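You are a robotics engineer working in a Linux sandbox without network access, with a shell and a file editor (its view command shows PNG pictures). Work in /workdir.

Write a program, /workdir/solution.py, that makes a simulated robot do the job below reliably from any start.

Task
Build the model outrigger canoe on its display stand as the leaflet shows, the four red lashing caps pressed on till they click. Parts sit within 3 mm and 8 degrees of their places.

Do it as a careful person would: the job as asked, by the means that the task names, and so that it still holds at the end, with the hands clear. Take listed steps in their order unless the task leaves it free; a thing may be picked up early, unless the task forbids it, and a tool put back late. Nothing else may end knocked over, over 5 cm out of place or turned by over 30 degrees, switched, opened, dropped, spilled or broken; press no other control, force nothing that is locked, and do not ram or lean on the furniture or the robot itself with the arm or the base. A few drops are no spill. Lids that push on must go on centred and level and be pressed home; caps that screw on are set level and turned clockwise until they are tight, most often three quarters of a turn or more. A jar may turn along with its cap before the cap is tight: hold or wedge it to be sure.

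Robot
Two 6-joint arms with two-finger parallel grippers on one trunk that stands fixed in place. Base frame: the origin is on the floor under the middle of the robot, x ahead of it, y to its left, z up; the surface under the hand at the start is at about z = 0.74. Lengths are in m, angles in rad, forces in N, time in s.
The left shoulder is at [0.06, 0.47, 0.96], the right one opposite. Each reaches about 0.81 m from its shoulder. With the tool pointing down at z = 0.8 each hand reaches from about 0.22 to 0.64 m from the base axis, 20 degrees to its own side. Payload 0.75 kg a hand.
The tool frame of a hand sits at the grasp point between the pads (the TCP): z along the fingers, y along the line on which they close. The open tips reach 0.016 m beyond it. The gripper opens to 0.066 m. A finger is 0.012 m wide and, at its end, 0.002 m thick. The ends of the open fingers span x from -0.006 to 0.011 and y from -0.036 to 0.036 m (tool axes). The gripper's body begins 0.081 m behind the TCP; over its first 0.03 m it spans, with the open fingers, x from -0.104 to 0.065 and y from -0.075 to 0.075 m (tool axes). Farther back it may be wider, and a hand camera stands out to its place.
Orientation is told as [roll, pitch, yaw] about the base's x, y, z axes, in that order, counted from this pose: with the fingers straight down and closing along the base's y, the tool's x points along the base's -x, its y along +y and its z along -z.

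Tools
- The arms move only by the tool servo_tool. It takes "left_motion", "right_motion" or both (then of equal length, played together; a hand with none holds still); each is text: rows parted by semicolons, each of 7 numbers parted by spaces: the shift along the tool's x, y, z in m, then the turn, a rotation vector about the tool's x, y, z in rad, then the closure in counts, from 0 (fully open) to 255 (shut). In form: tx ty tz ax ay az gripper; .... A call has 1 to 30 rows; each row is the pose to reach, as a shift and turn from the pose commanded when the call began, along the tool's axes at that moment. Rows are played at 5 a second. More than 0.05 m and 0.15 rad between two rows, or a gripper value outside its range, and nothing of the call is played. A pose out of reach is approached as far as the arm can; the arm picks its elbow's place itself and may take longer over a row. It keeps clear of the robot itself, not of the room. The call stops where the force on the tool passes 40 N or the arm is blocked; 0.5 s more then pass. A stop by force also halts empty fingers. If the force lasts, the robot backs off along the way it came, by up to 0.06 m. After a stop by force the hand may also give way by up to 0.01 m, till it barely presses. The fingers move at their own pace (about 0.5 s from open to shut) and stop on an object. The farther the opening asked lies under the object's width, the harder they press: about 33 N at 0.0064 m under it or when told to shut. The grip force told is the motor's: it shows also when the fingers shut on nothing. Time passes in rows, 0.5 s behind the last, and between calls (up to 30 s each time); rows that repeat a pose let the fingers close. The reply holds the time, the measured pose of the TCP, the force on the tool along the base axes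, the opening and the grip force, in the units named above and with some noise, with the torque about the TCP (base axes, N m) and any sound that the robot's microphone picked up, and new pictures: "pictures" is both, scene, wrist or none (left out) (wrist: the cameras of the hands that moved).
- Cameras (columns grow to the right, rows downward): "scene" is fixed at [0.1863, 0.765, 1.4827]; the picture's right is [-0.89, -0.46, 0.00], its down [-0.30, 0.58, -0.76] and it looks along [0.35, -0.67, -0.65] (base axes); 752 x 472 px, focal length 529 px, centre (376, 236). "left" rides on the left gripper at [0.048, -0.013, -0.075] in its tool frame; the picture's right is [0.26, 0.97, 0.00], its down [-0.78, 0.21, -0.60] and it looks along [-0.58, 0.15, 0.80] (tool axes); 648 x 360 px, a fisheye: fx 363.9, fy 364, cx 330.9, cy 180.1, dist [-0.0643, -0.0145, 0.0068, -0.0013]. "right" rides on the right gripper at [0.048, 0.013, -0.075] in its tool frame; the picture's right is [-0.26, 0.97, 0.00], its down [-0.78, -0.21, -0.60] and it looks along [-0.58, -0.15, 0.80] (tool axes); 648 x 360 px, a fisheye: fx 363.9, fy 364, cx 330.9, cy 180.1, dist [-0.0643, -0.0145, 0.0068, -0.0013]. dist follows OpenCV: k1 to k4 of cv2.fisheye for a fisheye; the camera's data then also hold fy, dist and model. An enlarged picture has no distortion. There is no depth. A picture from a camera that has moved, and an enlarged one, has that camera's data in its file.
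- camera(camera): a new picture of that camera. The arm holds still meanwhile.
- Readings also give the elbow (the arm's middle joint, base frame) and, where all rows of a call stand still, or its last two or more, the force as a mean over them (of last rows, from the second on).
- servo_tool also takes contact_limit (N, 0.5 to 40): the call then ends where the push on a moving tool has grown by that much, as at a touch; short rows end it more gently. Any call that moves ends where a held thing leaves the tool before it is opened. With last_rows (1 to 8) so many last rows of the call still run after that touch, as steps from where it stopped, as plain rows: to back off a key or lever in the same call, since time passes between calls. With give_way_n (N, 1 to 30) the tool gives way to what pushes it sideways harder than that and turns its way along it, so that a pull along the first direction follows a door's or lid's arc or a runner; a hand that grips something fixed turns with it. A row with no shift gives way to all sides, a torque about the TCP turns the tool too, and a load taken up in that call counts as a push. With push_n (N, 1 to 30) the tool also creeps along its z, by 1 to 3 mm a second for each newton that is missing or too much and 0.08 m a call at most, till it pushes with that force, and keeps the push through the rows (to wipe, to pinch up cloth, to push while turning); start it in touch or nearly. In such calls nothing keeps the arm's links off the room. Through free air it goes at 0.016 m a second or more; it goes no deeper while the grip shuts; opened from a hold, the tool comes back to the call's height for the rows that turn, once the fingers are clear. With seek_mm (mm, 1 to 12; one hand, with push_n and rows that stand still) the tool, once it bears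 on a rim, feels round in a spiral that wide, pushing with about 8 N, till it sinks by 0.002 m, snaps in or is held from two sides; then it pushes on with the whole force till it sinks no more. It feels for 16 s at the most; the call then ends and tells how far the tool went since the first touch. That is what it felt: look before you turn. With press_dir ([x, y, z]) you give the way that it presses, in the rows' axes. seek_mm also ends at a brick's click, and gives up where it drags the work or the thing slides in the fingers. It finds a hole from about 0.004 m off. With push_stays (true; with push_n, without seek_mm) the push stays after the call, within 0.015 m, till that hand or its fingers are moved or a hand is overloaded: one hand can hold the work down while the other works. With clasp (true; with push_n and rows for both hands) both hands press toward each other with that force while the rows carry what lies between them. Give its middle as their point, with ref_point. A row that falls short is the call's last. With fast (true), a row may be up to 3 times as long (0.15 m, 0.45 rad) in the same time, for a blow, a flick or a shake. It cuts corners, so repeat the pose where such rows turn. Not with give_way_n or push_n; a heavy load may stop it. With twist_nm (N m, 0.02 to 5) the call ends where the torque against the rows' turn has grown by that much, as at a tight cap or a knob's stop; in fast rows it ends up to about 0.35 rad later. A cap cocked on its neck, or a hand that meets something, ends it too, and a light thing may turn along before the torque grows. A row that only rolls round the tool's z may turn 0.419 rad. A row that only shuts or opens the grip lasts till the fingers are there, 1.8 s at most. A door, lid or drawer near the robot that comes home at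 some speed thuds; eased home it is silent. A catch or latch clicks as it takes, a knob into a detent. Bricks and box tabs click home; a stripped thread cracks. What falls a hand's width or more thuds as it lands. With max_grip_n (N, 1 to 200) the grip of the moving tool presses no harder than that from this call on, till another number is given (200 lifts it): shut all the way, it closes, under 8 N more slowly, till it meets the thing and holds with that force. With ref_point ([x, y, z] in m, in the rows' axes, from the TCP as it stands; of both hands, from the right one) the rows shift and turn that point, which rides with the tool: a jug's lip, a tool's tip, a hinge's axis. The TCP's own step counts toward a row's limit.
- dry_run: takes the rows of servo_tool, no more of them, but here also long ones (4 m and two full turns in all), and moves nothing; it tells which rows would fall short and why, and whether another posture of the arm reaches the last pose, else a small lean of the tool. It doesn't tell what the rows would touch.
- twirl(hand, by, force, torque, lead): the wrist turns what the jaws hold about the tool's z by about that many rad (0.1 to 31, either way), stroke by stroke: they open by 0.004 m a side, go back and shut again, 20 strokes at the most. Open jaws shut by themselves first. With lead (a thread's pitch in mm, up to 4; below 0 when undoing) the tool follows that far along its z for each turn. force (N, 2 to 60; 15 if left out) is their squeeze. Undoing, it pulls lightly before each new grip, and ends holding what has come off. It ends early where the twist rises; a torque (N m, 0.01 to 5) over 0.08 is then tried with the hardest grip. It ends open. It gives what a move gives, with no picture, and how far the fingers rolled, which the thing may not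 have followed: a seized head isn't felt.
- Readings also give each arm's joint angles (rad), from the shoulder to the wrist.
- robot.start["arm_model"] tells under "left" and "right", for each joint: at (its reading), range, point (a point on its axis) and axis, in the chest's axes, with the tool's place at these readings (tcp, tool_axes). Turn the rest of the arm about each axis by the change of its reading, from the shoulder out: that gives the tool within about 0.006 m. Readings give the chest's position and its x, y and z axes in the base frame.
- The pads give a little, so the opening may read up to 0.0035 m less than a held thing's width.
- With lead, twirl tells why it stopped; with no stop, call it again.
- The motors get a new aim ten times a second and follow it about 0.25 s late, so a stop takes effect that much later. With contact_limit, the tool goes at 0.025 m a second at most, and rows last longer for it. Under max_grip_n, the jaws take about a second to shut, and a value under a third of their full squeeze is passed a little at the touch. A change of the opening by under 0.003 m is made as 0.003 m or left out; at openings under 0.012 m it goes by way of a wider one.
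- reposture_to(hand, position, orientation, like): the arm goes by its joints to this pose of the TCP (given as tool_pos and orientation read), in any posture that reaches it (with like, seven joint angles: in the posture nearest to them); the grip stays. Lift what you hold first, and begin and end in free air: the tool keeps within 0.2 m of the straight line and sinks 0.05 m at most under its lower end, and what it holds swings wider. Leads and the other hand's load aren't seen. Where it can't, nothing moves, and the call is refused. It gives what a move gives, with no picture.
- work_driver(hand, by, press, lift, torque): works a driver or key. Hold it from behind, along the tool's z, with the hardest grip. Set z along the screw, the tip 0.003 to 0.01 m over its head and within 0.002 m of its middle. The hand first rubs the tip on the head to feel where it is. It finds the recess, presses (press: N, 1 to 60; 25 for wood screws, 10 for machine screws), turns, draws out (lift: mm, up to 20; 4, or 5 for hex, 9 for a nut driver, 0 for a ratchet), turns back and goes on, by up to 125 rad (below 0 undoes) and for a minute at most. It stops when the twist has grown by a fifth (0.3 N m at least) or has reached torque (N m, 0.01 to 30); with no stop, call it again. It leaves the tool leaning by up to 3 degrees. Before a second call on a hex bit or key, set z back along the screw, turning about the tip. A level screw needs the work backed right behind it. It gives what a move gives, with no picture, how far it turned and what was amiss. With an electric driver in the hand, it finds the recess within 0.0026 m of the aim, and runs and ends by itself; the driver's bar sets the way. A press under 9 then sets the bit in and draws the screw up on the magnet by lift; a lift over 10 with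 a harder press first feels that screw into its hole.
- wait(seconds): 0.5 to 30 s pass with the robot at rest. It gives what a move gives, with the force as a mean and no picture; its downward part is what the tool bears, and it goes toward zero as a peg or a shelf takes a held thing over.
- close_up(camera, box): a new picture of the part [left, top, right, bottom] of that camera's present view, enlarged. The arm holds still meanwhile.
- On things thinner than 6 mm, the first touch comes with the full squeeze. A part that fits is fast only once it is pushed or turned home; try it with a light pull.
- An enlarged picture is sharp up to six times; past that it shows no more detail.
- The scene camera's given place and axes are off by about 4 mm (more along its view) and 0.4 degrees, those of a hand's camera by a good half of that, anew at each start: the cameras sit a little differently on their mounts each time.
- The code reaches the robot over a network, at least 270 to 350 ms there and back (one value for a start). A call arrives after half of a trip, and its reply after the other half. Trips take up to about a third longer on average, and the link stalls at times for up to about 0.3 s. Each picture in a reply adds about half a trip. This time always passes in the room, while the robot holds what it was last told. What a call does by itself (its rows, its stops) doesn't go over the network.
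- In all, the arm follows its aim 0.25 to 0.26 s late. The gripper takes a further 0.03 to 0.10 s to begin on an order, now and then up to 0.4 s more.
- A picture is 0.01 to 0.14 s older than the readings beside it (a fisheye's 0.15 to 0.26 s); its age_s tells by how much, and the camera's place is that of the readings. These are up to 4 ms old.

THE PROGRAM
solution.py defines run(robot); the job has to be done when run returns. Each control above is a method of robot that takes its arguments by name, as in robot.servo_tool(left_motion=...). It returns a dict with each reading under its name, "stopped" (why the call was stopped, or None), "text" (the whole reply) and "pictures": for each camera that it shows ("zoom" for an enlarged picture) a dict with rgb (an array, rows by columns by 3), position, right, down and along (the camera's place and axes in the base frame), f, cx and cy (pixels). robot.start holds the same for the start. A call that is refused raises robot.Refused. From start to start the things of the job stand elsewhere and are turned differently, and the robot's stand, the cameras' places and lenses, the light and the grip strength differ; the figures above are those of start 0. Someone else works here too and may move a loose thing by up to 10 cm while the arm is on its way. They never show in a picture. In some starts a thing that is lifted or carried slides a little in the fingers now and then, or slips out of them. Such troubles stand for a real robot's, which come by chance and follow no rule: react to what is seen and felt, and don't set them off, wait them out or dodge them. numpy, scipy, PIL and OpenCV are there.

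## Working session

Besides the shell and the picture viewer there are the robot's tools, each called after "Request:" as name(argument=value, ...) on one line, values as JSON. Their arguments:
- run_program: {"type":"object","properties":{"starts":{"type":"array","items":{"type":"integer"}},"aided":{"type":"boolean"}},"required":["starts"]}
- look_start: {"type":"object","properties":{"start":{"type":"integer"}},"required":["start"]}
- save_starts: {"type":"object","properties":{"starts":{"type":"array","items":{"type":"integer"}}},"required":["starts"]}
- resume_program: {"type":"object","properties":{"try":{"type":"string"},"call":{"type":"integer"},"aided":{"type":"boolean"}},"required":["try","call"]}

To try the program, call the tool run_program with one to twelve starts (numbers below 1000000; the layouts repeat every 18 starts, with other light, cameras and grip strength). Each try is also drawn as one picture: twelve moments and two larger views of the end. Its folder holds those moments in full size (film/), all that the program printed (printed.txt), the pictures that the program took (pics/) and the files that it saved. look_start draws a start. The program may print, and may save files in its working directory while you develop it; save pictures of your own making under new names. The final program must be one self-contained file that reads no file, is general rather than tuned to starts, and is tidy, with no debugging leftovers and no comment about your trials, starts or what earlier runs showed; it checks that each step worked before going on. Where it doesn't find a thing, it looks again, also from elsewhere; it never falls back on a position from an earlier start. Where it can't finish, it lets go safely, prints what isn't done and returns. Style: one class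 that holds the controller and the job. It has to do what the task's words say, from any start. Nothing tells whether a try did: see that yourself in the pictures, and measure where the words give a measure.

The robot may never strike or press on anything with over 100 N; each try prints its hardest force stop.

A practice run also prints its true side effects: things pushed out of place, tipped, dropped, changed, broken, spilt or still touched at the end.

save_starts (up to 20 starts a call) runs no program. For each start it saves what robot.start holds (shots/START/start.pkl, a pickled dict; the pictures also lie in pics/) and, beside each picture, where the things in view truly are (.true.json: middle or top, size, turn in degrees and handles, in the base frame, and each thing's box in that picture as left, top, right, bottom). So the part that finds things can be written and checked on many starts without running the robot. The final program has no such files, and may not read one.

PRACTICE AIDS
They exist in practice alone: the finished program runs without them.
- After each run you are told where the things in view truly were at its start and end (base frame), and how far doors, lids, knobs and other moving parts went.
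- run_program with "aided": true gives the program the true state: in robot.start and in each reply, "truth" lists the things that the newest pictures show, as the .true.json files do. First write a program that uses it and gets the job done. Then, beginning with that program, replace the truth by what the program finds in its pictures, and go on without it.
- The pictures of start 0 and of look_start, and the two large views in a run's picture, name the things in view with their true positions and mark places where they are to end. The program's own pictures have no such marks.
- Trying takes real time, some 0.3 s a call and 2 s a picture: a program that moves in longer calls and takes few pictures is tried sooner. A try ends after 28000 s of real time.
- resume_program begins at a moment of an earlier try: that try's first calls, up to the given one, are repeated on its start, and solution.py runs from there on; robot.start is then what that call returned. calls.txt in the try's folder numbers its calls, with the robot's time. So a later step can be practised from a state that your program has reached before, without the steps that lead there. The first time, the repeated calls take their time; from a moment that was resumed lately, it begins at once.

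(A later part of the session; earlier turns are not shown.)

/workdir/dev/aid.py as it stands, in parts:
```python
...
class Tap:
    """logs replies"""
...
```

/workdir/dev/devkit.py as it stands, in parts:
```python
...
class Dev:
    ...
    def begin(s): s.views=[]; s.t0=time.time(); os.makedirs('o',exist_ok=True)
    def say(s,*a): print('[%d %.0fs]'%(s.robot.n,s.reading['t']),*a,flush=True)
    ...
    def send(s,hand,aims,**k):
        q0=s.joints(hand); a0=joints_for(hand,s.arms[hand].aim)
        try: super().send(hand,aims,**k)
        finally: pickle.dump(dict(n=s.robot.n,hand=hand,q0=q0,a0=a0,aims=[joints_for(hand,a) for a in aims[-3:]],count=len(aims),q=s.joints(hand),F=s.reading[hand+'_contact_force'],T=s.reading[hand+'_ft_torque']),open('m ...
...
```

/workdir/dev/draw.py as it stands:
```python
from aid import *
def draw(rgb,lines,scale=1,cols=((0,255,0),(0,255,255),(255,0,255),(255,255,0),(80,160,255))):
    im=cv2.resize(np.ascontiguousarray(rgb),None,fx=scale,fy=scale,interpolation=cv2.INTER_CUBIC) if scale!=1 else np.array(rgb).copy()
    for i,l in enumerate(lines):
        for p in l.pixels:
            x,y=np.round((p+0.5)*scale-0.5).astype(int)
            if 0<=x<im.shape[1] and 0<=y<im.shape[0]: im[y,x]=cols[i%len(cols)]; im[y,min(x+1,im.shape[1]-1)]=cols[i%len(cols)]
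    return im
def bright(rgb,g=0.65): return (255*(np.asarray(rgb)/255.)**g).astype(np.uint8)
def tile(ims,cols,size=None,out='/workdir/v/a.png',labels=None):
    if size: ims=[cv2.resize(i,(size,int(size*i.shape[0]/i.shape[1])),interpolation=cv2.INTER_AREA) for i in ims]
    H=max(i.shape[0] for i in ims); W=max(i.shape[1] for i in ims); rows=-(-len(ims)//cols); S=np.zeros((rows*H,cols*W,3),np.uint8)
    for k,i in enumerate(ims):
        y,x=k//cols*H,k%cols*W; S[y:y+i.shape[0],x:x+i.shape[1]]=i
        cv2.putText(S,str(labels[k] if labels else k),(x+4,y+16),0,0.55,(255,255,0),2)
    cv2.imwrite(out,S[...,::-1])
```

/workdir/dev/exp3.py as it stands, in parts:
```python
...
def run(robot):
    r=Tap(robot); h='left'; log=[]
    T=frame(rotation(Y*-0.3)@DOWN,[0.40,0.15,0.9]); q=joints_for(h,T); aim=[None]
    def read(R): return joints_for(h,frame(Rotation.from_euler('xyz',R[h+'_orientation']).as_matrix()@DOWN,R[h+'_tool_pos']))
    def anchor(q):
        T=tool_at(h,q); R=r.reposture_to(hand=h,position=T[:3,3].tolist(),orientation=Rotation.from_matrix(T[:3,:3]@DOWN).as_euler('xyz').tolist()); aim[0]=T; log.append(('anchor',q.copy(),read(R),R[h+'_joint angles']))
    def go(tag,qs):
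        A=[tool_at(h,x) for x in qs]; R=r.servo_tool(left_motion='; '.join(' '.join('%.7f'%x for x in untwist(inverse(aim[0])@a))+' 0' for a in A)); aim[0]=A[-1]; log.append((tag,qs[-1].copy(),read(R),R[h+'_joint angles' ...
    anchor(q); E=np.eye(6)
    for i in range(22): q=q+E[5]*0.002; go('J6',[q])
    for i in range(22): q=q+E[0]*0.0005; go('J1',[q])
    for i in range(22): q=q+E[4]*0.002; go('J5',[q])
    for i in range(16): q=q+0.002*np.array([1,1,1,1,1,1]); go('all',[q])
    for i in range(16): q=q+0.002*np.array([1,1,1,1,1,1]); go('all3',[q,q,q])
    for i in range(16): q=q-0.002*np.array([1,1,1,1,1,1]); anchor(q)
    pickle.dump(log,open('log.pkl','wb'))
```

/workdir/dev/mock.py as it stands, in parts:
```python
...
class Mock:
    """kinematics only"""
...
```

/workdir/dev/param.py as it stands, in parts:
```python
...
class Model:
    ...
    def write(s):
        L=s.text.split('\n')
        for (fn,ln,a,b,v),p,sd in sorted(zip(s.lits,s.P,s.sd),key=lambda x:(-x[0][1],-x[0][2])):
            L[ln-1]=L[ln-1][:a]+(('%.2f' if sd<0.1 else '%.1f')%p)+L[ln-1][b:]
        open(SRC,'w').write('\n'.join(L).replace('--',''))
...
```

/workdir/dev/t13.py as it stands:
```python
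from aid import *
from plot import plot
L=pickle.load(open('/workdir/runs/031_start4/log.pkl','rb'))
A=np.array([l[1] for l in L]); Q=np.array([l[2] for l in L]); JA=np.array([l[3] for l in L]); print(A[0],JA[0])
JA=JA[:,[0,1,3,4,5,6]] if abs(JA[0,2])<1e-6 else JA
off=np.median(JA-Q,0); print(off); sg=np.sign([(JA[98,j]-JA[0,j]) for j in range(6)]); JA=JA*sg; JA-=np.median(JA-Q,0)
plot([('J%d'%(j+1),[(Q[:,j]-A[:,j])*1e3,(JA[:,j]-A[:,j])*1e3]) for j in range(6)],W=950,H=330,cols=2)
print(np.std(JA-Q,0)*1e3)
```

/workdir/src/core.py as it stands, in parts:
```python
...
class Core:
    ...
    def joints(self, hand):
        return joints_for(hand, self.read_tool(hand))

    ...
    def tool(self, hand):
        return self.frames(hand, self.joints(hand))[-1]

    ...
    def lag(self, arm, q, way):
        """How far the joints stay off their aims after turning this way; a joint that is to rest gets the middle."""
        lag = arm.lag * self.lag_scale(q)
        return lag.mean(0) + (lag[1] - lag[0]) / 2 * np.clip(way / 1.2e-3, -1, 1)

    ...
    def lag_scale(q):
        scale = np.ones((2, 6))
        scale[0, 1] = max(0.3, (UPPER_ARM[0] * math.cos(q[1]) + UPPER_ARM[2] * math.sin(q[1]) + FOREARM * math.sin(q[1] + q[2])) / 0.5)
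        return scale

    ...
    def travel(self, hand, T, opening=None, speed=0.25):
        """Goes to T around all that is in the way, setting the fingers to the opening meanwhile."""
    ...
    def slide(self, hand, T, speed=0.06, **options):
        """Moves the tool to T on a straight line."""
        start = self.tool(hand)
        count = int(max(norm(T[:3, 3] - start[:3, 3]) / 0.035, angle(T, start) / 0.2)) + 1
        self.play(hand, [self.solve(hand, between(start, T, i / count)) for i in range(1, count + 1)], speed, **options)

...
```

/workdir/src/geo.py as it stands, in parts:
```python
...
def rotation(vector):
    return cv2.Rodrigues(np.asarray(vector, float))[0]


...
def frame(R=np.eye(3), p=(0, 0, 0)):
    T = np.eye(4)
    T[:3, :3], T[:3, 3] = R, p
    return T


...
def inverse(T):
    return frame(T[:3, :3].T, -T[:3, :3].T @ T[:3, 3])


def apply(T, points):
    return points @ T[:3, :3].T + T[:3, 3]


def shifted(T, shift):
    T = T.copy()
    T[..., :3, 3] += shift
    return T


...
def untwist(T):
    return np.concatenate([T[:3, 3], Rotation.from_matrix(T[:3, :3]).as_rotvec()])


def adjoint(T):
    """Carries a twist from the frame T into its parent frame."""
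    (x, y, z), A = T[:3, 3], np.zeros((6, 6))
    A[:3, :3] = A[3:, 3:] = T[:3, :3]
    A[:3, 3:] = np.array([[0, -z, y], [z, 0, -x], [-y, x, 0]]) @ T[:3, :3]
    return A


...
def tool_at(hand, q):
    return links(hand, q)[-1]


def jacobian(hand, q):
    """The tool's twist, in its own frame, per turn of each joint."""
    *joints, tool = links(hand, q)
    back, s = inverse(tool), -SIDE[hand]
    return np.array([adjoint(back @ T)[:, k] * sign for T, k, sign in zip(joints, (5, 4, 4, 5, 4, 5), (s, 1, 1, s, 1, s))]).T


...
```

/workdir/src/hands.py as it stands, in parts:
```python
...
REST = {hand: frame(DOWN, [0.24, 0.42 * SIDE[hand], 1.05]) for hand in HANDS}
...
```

View /workdir/v/a.png

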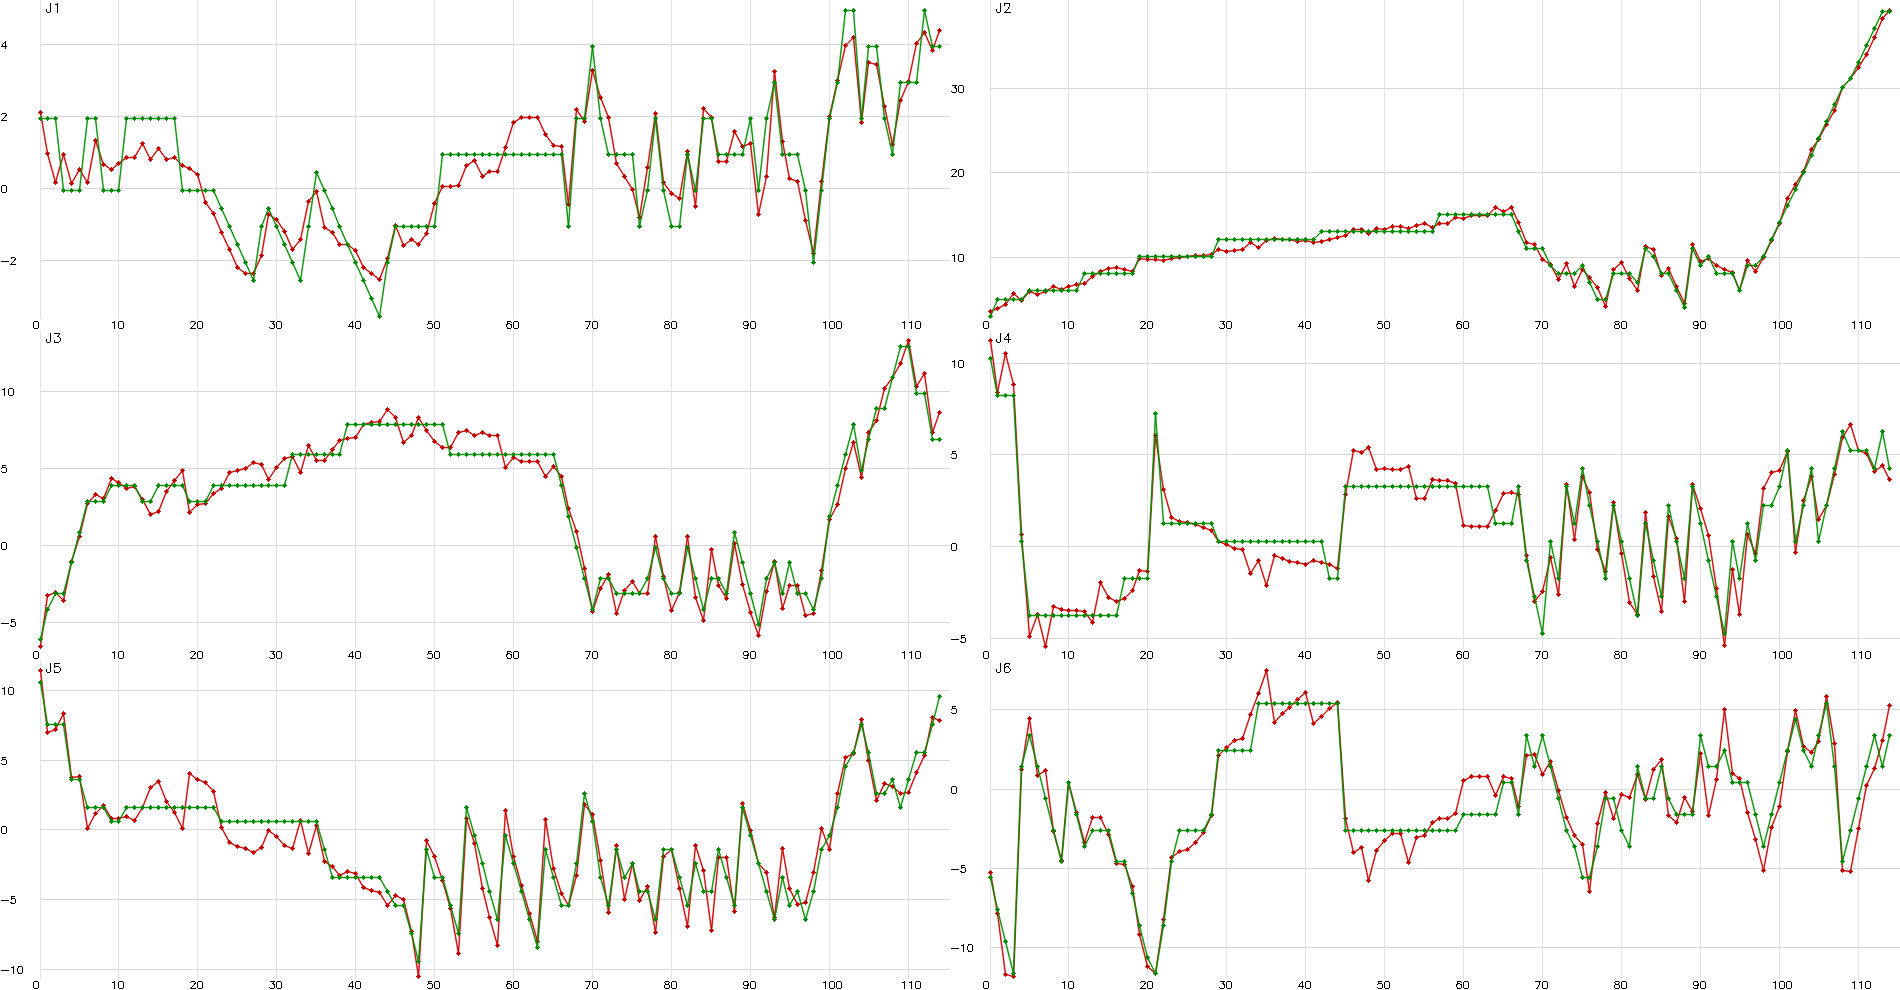

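```bash
cd /workdir/dev; tail -4 ../runs/031_start4/calls.txt; python - <<'E'
s=open('exp3.py').read()
s=s.replace(".as_euler('xyz').tolist()); aim",".as_euler('xyz').tolist(),like=np.insert(q,2,0).tolist()); aim")
s=s[:s.index("    for i in range(22): q=q+E[5]")]+'''    for i in range(14): q=q+E[4]*0.002; anchor(q)
    for i in range(16): q=q+0.002*np.array([1,1,1,1,1,1]); anchor(q)
    for i in range(24): q=q-0.002*np.array([1,2,1,1,1,1]); anchor(q)
    for i in range(12): q=q+0.008*np.array([1,1.5,1,1,1,1]); anchor(q)
    for i in range(12): q=q+(-1)**i*np.array([8,55,20,10,14,8])*1e-3; anchor(q)
    pickle.dump(log,open('log.pkl','wb'))
'''
open('exp3.py','w').write(s)
E
sed -i 's/031_start4/032_start4/; s/JA\[98,j\]/JA[30,j]/' t13.py
```

```text
112 121.5 s reposture_to
113 122.5 s reposture_to
114 123.5 s reposture_to
115 124.6 s reposture_to
```

Request:
run_program(starts=[4], aided=true)

```text
start 4: the program ran to its end; ended at 82 s after 79 calls; force stops 0; side effects: none; picture: runs/032_start4/film.png
truly, at the start (base frame, m): canoe display stand middle [0.518, 0.05, 0.758], turned -90.0 degrees; canoe hull middle [0.317, 0.033, 0.769], turned -87.0 degrees; outrigger float middle [0.383, 0.076, 0.769], turned -91.0 degrees; outrigger boom middle [0.344, -0.452, 0.749], turned 105.0 degrees; outrigger boom middle [0.593, -0.148, 0.749], turned 71.0 degrees; canoe seat middle [0.425, -0.268, 0.751], turned -16.0 degrees; canoe seat middle [0.319, -0.254, 0.751], turned 146.0 degrees; canoe seat middle [0.404, -0.341, 0.751], turned -107.0 degrees; bamboo platform middle [0.531, -0.435, 0.753], turned -66.0 degrees; tiki figure middle [0.43, 0.246, 0.764], turned -78.0 degrees; little drum middle [0.305, 0.273, 0.755], turned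 162.0 degrees; carved prow middle [0.515, 0.229, 0.746], turned 158.0 degrees; tall stern post middle [0.46, 0.462, 0.791], turned -90.0 degrees; paddle middle [0.385, 0.45, 0.799], turned -90.0 degrees; paddle middle [0.385, 0.37, 0.799], turned -90.0 degrees; large beige sail middle [0.56, 0.443, 0.873], turned -90.0 degrees
truly, at the end (base frame, m): canoe display stand middle [0.518, 0.05, 0.758], turned -90.0 degrees; canoe hull middle [0.317, 0.033, 0.769], turned -87.0 degrees; outrigger float middle [0.383, 0.076, 0.769], turned -91.0 degrees; outrigger boom middle [0.344, -0.452, 0.749], turned 105.0 degrees; outrigger boom middle [0.593, -0.148, 0.749], turned 71.0 degrees; canoe seat middle [0.425, -0.268, 0.751], turned -16.0 degrees; canoe seat middle [0.319, -0.254, 0.751], turned 146.0 degrees; canoe seat middle [0.404, -0.341, 0.751], turned -107.0 degrees; bamboo platform middle [0.531, -0.435, 0.753], turned -66.0 degrees; tiki figure middle [0.43, 0.246, 0.764], turned -78.0 degrees; little drum middle [0.305, 0.273, 0.755], turned 162.0 degrees; carved prow middle [0.515, 0.229, 0.746], turned 158.0 degrees; tall stern post middle [0.46, 0.462, 0.791], turned -90.0 degrees; paddle middle [0.385, 0.45, 0.799], turned -90.0 degrees; paddle middle [0.385, 0.37, 0.799], turned -90.0 degrees; large beige sail middle [0.56, 0.443, 0.873], turned -90.0 degrees
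```

```bash
cd /workdir/dev; python t13.py; sed -n '2,4p;70,73p' ../runs/032_start4/calls.txt
```

```text
[ 0.85   0.339  1.687 -0.28   0.933  0.997] [ 0.853  0.344  0.     1.681 -0.274  0.942  0.995]
[-0.     0.002 -0.002  0.001  0.    -0.001]
[0.702 0.762 0.978 1.014 1.057 1.021]
2 2.6 s reposture_to
3 3.6 s reposture_to
4 4.7 s reposture_to
70 72.2 s reposture_to
71 73.3 s reposture_to
72 74.4 s reposture_to
73 75.4 s reposture_to
```

View /workdir/v/a.png

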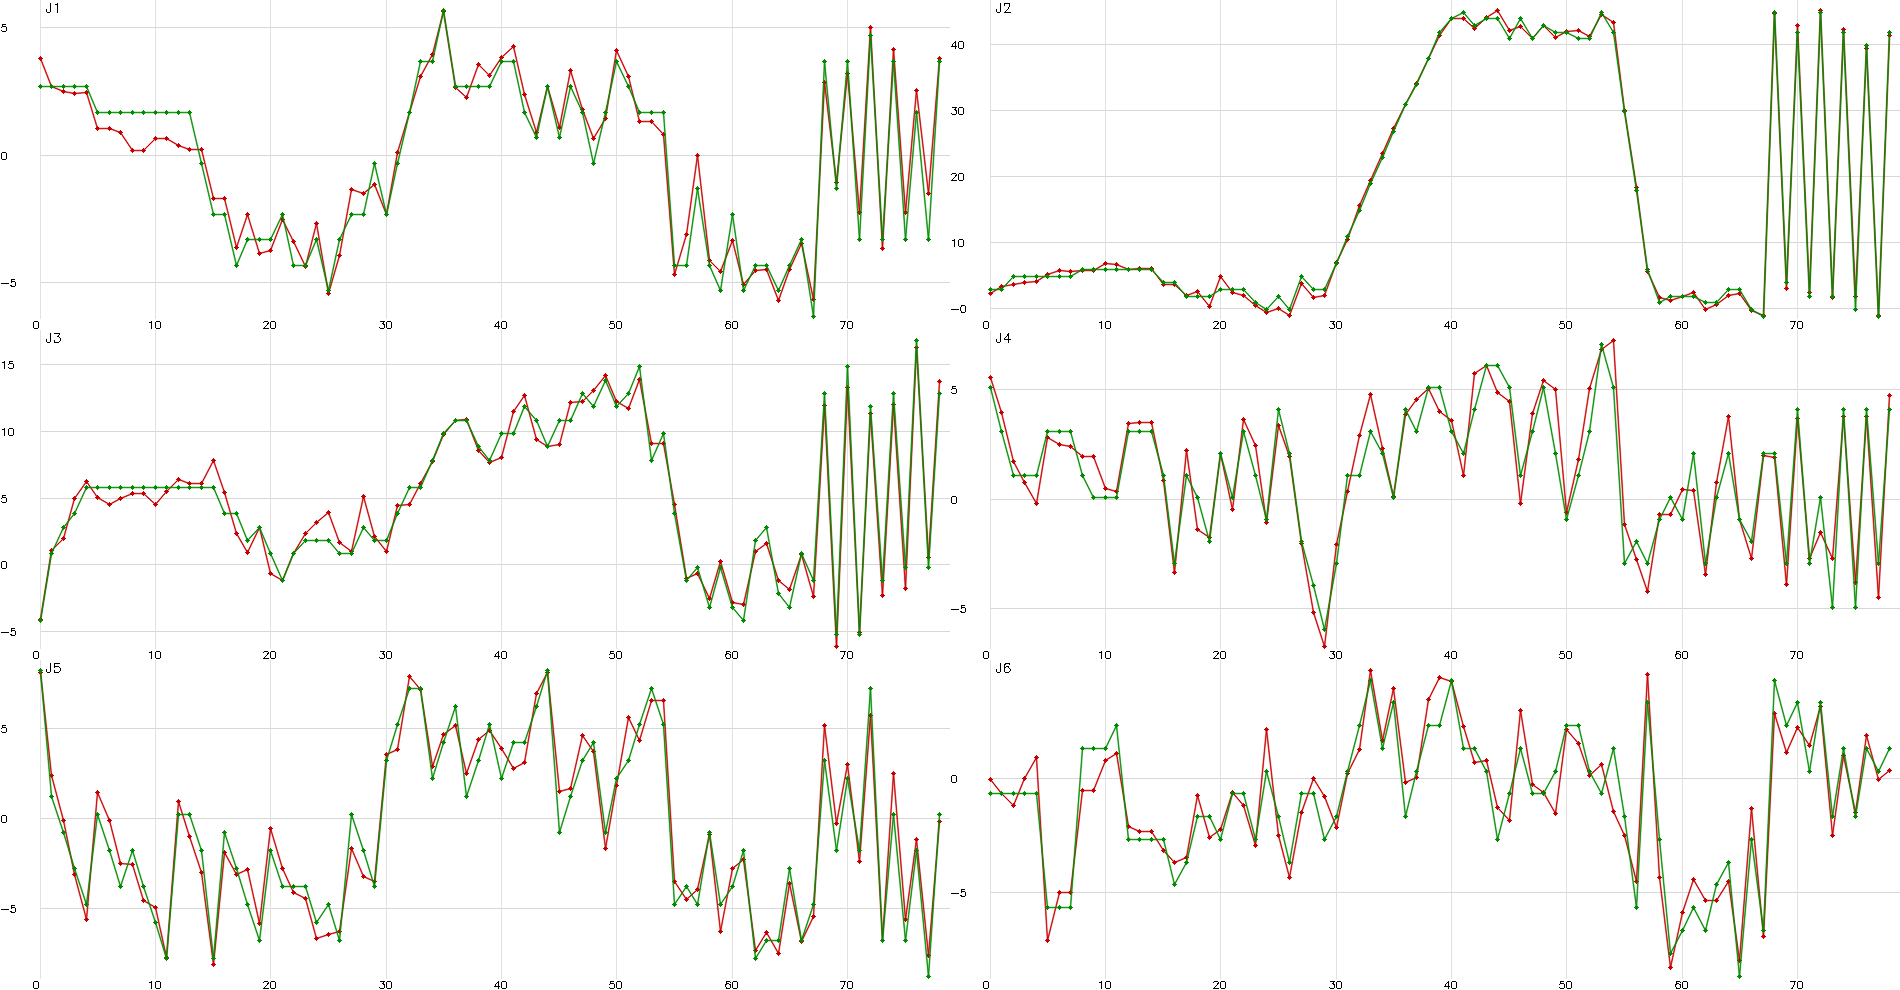

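```bash
cd /workdir/dev; cat > exp3.py <<'E'
from devkit import *
from hands import *
JITTER=np.array([1.3,2.5,2.5,2.2,2.8,2.5])*1e-3
SUBSETS=[[j for j in (0,2,3,4,5) if m>>j&1] for m in range(64) if not m&2]
class Exp(Dev,Hands):
    def error(b,hand,T,point):
        """twist still to go at the point (base axes), and its change per joint"""
        W=b.tool(hand); A=adjoint(frame(p=-apply(W,point))@W)
        return np.r_[apply(T,point)-apply(W,point),untwist(T@inverse(W))[3:]],A@jacobian(hand,b.joints(hand))
    def crossing(b,hand,T,point):
        e,J=b.error(hand,T,point); k=J[:,1]/J[2,1]
        return e-k*e[2],J-np.outer(k,J[2]),-e[2]
    def fine(b,hand,dq,park,gain=0.3):
        arm=b.arms[hand]; q=b.joints(hand); way=np.sign(dq); aim=q+dq-b.lag(arm,q,way)
        rows=[tool_at(hand,aim)]*(2 if park else 1)+([tool_at(hand,q+dq-b.lag(arm,q,0*way))] if park else [])
        b.send(hand,rows)
        behind=(b.joints(hand)-aim)/b.lag_scale(q)
        for j in np.nonzero(way)[0]:
            s=int(way[j]>0); arm.lag[s,j]+=gain*np.clip(behind[s,j]-arm.lag[s,j],-0.008,0.008)
    def trim(b,hand,T,point,park):
        e,J,h=b.crossing(hand,T,point); w=1/np.array([0.5e-3,0.5e-3,1,0.02,0.02,0.008]); e,J=e*w,J*w[:,None]; best=(np.inf,)
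        for S in SUBSETS:
            x=np.linalg.lstsq(J[:,S],e,rcond=None)[0] if S else np.zeros(0)
            c=((e-J[:,S]@x)**2).sum()+0.35*((J[:,S]*JITTER[S])**2).sum()
            if c<best[0]: best=(c,S,x)
        dq=np.zeros(6); dq[best[1]]=best[2]
        if not best[1]: return False
        b.fine(hand,dq,park); return True
def run(robot):
    b=Exp(Tap(robot)); b.begin(); rg=np.random.default_rng(1); h='left'; log=[]
    b.anchor(h,b.joints(h)); b.anchor('right',b.joints('right')); b.travel('right',REST['right'])
    for T0,point in ((frame(rotation(Y*-0.3)@DOWN,[0.40,0.15,0.88]),Z*0.07),(frame(rotation(Z*-0.8)@rotation(Y*-0.5)@DOWN,[0.45,-0.03,0.88]),Z*0.03),(frame(rotation(Z*0.5)@DOWN,[0.33,0.2,0.86]),Z*0.03)):
        b.travel(h,shifted(T0,Z*0.03))
        for rep in range(15):
            mode=rep%3; T=shifted(T0,rg.normal(size=3)*0.003); n0=b.robot.n
            b.slide(h,shifted(T,Z*0.018+rg.normal(size=3)*0.002)); 
            b.slide(h,shifted(T,Z*0.009),0.05); b.slide(h,shifted(T,Z*0.004),0.05)
            tr=[b.crossing(h,T,point)[0][:2]]
            if mode:
                for k in range(6):
                    if norm(tr[-1])<0.5e-3 or not b.trim(h,T,point,mode==2): break
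                    tr.append(b.crossing(h,T,point)[0][:2])
            r=b.robot.wait(seconds=0.5); q0=b.joints(h); p0=apply(b.tool(h),point); b.reading=r; creep=apply(b.tool(h),point)-p0
            e0,J=b.error(h,T,point)
            if mode: b.fine(h,np.eye(6)[1]*(e0[2]-0.003)/J[2,1],False)
            else: b.slide(h,shifted(T,Z*-0.003),0.03)
            e1,_=b.error(h,T,point); s=-e0[2]/(e1[2]-e0[2]); m=e0+s*(e1-e0)
            b.say(mode,'calls',b.robot.n-n0,'h0 %.1f h1 %.1f'%(-e0[2]*1e3,-e1[2]*1e3),'trims',np.round(norm(tr,axis=1)*1e3,1),'creep',(creep*1e3).round(1),'MISS %.1f'%(norm(m[:2])*1e3),'rot',(m[3:]*1e3).round())
            log.append((mode,norm(m[:2])*1e3,norm(creep[:2])*1e3,len(tr),-e1[2]*1e3))
    L=np.array(log)
    for k in range(3): print(k,np.sqrt((L[L[:,0]==k,1:3]**2).mean(0)),L[L[:,0]==k,1].max(),L[L[:,0]==k,3:].mean(0),L[L[:,0]==k,4].std())
    print(b.arms[h].lag*1e3)
E
cat > /tmp/m.py <<'E'
import sys,os; sys.path.insert(0,'/workdir/dev'); os.chdir('/tmp')
from mock import *
Mock.wait=lambda s,seconds:dict(s.r)
import exp3; exp3.run(Mock(4))
E
python /tmp/m.py | tail -5
```

```text
0 [0.662 0.   ] 2.2374112936483965 [ 1.    -2.989] 0.5872716065419648
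1 [0.775 0.   ] 1.7168417924365185 [ 3.467 -2.393] 0.8707702688305291
2 [0.82 0.  ] 1.7876076876663016 [ 3.667 -2.478] 0.6516463566557517
[[ 0.08   1.159  0.017  0.017  0.004  0.025]
 [-0.163  0.01  -0.012 -0.051 -0.001  0.002]]
```

Request:
run_program(starts=[4], aided=true)

```text
start 4: the program ran to its end; ended at 387 s after 301 calls; force stops 0; side effects: none; picture: runs/033_start4/film.png
truly, at the start (base frame, m): canoe display stand middle [0.518, 0.05, 0.758], turned -90.0 degrees; canoe hull middle [0.317, 0.033, 0.769], turned -87.0 degrees; outrigger float middle [0.383, 0.076, 0.769], turned -91.0 degrees; outrigger boom middle [0.344, -0.452, 0.749], turned 105.0 degrees; outrigger boom middle [0.593, -0.148, 0.749], turned 71.0 degrees; canoe seat middle [0.425, -0.268, 0.751], turned -16.0 degrees; canoe seat middle [0.319, -0.254, 0.751], turned 146.0 degrees; canoe seat middle [0.404, -0.341, 0.751], turned -107.0 degrees; bamboo platform middle [0.531, -0.435, 0.753], turned -66.0 degrees; tiki figure middle [0.43, 0.246, 0.764], turned -78.0 degrees; little drum middle [0.305, 0.273, 0.755], turned 162.0 degrees; carved prow middle [0.515, 0.229, 0.746], turned 158.0 degrees; tall stern post middle [0.46, 0.462, 0.791], turned -90.0 degrees; paddle middle [0.385, 0.45, 0.799], turned -90.0 degrees; paddle middle [0.385, 0.37, 0.799], turned -90.0 degrees; large beige sail middle [0.56, 0.443, 0.873], turned -90.0 degrees
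truly, at the end (base frame, m): canoe display stand middle [0.518, 0.05, 0.758], turned -90.0 degrees; canoe hull middle [0.317, 0.033, 0.769], turned -87.0 degrees; outrigger float middle [0.383, 0.076, 0.769], turned -91.0 degrees; outrigger boom middle [0.344, -0.452, 0.749], turned 105.0 degrees; outrigger boom middle [0.593, -0.148, 0.749], turned 71.0 degrees; canoe seat middle [0.425, -0.268, 0.751], turned -16.0 degrees; canoe seat middle [0.319, -0.254, 0.751], turned 146.0 degrees; canoe seat middle [0.404, -0.341, 0.751], turned -107.0 degrees; bamboo platform middle [0.531, -0.435, 0.753], turned -66.0 degrees; tiki figure middle [0.43, 0.246, 0.764], turned -78.0 degrees; little drum middle [0.305, 0.273, 0.755], turned 162.0 degrees; carved prow middle [0.515, 0.229, 0.746], turned 158.0 degrees; tall stern post middle [0.46, 0.462, 0.791], turned -90.0 degrees; paddle middle [0.385, 0.45, 0.799], turned -90.0 degrees; paddle middle [0.385, 0.37, 0.799], turned -90.0 degrees; large beige sail middle [0.56, 0.443, 0.873], turned -90.0 degrees
0.3] MISS 1.0 rot [-5. -0. -3.]
[167 216s] 0 calls 5 h0 3.1 h1 -2.0 trims [1.5] creep [-0.1  0.4 -0.3] MISS 1.2 rot [-0.  1. -1.]
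[174 224s] 1 calls 7 h0 3.3 h1 -2.8 trims [0.6 0.8 0.4] creep [ 0.2 -0.1  0.4] MISS 0.5 rot [2. 2. 3.]
[179 230s] 2 calls 5 h0 5.9 h1 0.1 trims [0.5] creep [ 0.2 -0.2 -0.1] MISS 0.6 rot [ 1. -0.  1.]
[184 237s] 0 calls 5 h0 2.0 h1 -5.4 trims [1.7] creep [ 0.4 -0.3 -0.5] MISS 1.0 rot [-0. -5.  2.]
[190 244s] 1 calls 6 h0 2.1 h1 -4.3 trims [0.7 0.4] creep [0. 0. 0.] MISS 0.8 rot [-8. -2.  1.]
[197 254s] 2 calls 7 h0 5.6 h1 -1.9 trims [1.1 1.3 0.2] creep [ 0.2 -0.1  0.4] MISS 0.3 rot [-2. -5.  0.]
[203 264s] 0 calls 5 h0 4.4 h1 -2.7 trims [0.5] creep [-0.2  0.2 -0.4] MISS 0.8 rot [ 4.  2. -1.]
[210 272s] 1 calls 7 h0 4.7 h1 -2.9 trims [1.4 0.8 0.2] creep [ 0.2 -0.2  0.3] MISS 0.5 rot [-7.  1. -2.]
[218 283s] 2 calls 8 h0 4.8 h1 -3.0 trims [1.1 0.9 0.6 0.4] creep [ 0.2 -0.3  0.3] MISS 0.5 rot [-5. -5. -1.]
[223 290s] 0 calls 5 h0 3.9 h1 -2.7 trims [0.3] creep [-0.2  0.3 -0.5] MISS 0.8 rot [2. 1. 4.]
[229 297s] 1 calls 6 h0 4.0 h1 -1.2 trims [1.  0.5] creep [ 0.1 -0.2  0.1] MISS 0.6 rot [-9.  2. -5.]
[236 306s] 2 calls 7 h0 2.4 h1 -2.2 trims [1.1 0.9 0.2] creep [0. 0. 0.] MISS 0.3 rot [-1. -3. -1.]
[241 313s] 0 calls 5 h0 2.8 h1 -4.0 trims [1.5] creep [ 0.   0.2 -0.3] MISS 0.4 rot [-2. -2. -0.]
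[248 321s] 1 calls 7 h0 3.9 h1 -1.3 trims [2.4 0.8 0.3] creep [-0.   0.   0.1] MISS 0.7 rot [-4. -1.  7.]
[259 336s] 2 calls 11 h0 3.5 h1 -3.2 trims [2.  1.4 1.2 1.1 0.9 0.8 0.1] creep [-0.4  0.4  0.1] MISS 0.7 rot [-4. -5. -1.]
[264 342s] 0 calls 5 h0 3.4 h1 -4.0 trims [1.8] creep [-0.3  0.2 -0.4] MISS 0.9 rot [ 1. -2. -0.]
[274 354s] 1 calls 10 h0 2.9 h1 -4.0 trims [2.9 0.8 0.7 0.8 0.5 0.5] creep [-0.   0.   0.1] MISS 0.3 rot [ 1.  5. -3.]
[281 363s] 2 calls 7 h0 3.7 h1 -3.1 trims [2.1 1.1 0.3] creep [ 0.1 -0.1  0. ] MISS 0.3 rot [ 1. -1.  5.]
[286 370s] 0 calls 5 h0 3.0 h1 -3.4 trims [2.5] creep [-0.5 -0.2 -0.8] MISS 1.4 rot [ 1. -1.  1.]
[295 380s] 1 calls 9 h0 4.3 h1 -2.9 trims [2.3 1.9 1.  1.3 0.4] creep [ 0.4 -0.3  0.2] MISS 0.4 rot [-5.  2.  1.]
[301 387s] 2 calls 6 h0 4.0 h1 -3.1 trims [2.  0.4] creep [ 0.2 -0.3  0.1] MISS 0.2 rot [-4. -5.  3.]
0 [1.033 0.451] 1.5849576362518871 [ 1.  -3.6] 1.168482383117586
1 [0.648 0.265] 1.7154190437482348 [ 3.333 -3.226] 1.5137071913496256
2 [0.459 0.249] 0.9983770032397574 [ 3.333 -2.703] 1.049655366919427
[[ 4.337 53.837 10.835  1.791  4.358  5.911]
 [-3.164  1.972 -5.155 -4.286 -4.574 -3.813]]
```

```bash
cd /workdir; head -24 runs/033_start4/printed.txt | cut -c1-150
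```

```text
[9 14s] 0 calls 5 h0 5.1 h1 -1.6 trims [0.2] creep [-0.1  0.3 -0.5] MISS 1.5 rot [ 7.  4. -2.]
[16 23s] 1 calls 7 h0 5.0 h1 -2.4 trims [0.5 0.6 0.3] creep [ 0.1 -0.1  0.1] MISS 0.4 rot [-7. -8. -2.]
[23 32s] 2 calls 7 h0 4.5 h1 -4.3 trims [0.9 1.5 0.4] creep [-0.  -0.1  0.1] MISS 0.3 rot [1. 0. 0.]
[28 39s] 0 calls 5 h0 4.4 h1 -2.5 trims [1.2] creep [-0.6 -0.  -1. ] MISS 0.8 rot [-2.  1.  5.]
[34 46s] 1 calls 6 h0 5.3 h1 -4.0 trims [0.8 0.5] creep [ 0.6 -0.2  0.3] MISS 0.8 rot [-5. -4. -1.]
[44 60s] 2 calls 10 h0 2.9 h1 -2.4 trims [1.3 0.7 0.7 0.6 0.5 0.5] creep [-0.1 -0.   0.1] MISS 0.3 rot [-2.  2.  2.]
[49 67s] 0 calls 5 h0 2.0 h1 -3.4 trims [2.3] creep [-0.7  0.6 -1.9] MISS 1.4 rot [-5. -2. -4.]
[55 74s] 1 calls 6 h0 3.6 h1 -1.4 trims [1.  0.2] creep [ 0.1 -0.1  0.1] MISS 0.4 rot [ 5. -5. -5.]
[62 83s] 2 calls 7 h0 3.9 h1 -2.1 trims [1.7 0.6 0.4] creep [-0.1 -0.   0.1] MISS 0.3 rot [ 0. -1. -4.]
[67 90s] 0 calls 5 h0 2.0 h1 -3.3 trims [1.3] creep [-0.2  0.1 -0.7] MISS 0.6 rot [-4. -4. -0.]
[73 97s] 1 calls 6 h0 1.9 h1 -1.3 trims [1.5 0.4] creep [-0.   0.   0.1] MISS 0.2 rot [ 2. -2.  4.]
[80 106s] 2 calls 7 h0 2.8 h1 -2.8 trims [2.  0.5 0.1] creep [-0.2  0.1 -0.1] MISS 0.2 rot [1. 1. 1.]
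[85 112s] 0 calls 5 h0 2.4 h1 -4.3 trims [2.1] creep [-0.   0.1 -0.6] MISS 1.6 rot [-4. -8. -3.]
[92 120s] 1 calls 7 h0 4.0 h1 -3.3 trims [2.  0.6 0.2] creep [ 0.1 -0.1  0.1] MISS 0.1 rot [-4. -1. -1.]
[100 131s] 2 calls 8 h0 3.0 h1 -3.3 trims [1.2 0.8 0.5 0.4] creep [-0.1 -0.1 -0. ] MISS 0.0 rot [-1. -1. -1.]
[106 140s] 0 calls 5 h0 4.0 h1 -5.6 trims [0.9] creep [-0.2  0.1 -0.4] MISS 0.4 rot [-1. -2.  0.]
[116 151s] 1 calls 10 h0 2.0 h1 -5.2 trims [1.3 0.8 0.5 0.6 0.5 0.4] creep [-0.2  0.2 -0.1] MISS 0.1 rot [3. 3. 1.]
[123 161s] 2 calls 7 h0 0.6 h1 -4.0 trims [2.1 0.8 0.2] creep [-0.2  0.1 -0.1] MISS 0.6 rot [ 4.  2. -1.]
[128 167s] 0 calls 5 h0 3.8 h1 -5.3 trims [1.7] creep [-0.6 -0.3 -0.1] MISS 1.0 rot [-6. -2. -5.]
[139 180s] 1 calls 11 h0 3.0 h1 -4.8 trims [1.8 0.9 0.9 0.7 1.  0.9 1.8] creep [-0.1 -0.   0. ] MISS 1.7 rot [-3.  7. -5.]
[146 189s] 2 calls 7 h0 4.4 h1 -1.6 trims [1.4 0.7 0.2] creep [-0.1 -0.1  0.1] MISS 0.2 rot [-2.  1.  1.]
[151 196s] 0 calls 5 h0 2.3 h1 -3.7 trims [0.8] creep [ 0.2 -0.2  0.2] MISS 0.4 rot [-4. -4.  3.]
[156 202s] 1 calls 5 h0 4.4 h1 -6.4 trims [0.4] creep [-0.2  0.3 -0.5] MISS 0.2 rot [-2. -7. -2.]
[162 210s] 2 calls 6 h0 3.6 h1 -3.7 trims [1.3 0.4] creep [-0.1 -0.   0.3] MISS 1.0 rot [-5. -0. -3.]
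```

```bash
cd /workdir/dev
python - <<'E'
from draw import *
ims=[cv2.imread('/workdir/shots/%d/pics/000_scene.png'%k)[...,::-1] for k in range(18)]
tile(ims[:9],3,660,'/workdir/v/a.png',list(range(9))); tile(ims[9:],3,660,'/workdir/v/b.png',list(range(9,18)))
E
ls ../shots
```

```text
0
1
10
11
12
13
14
15
16
17
2
3
4
5
6
7
8
9
```

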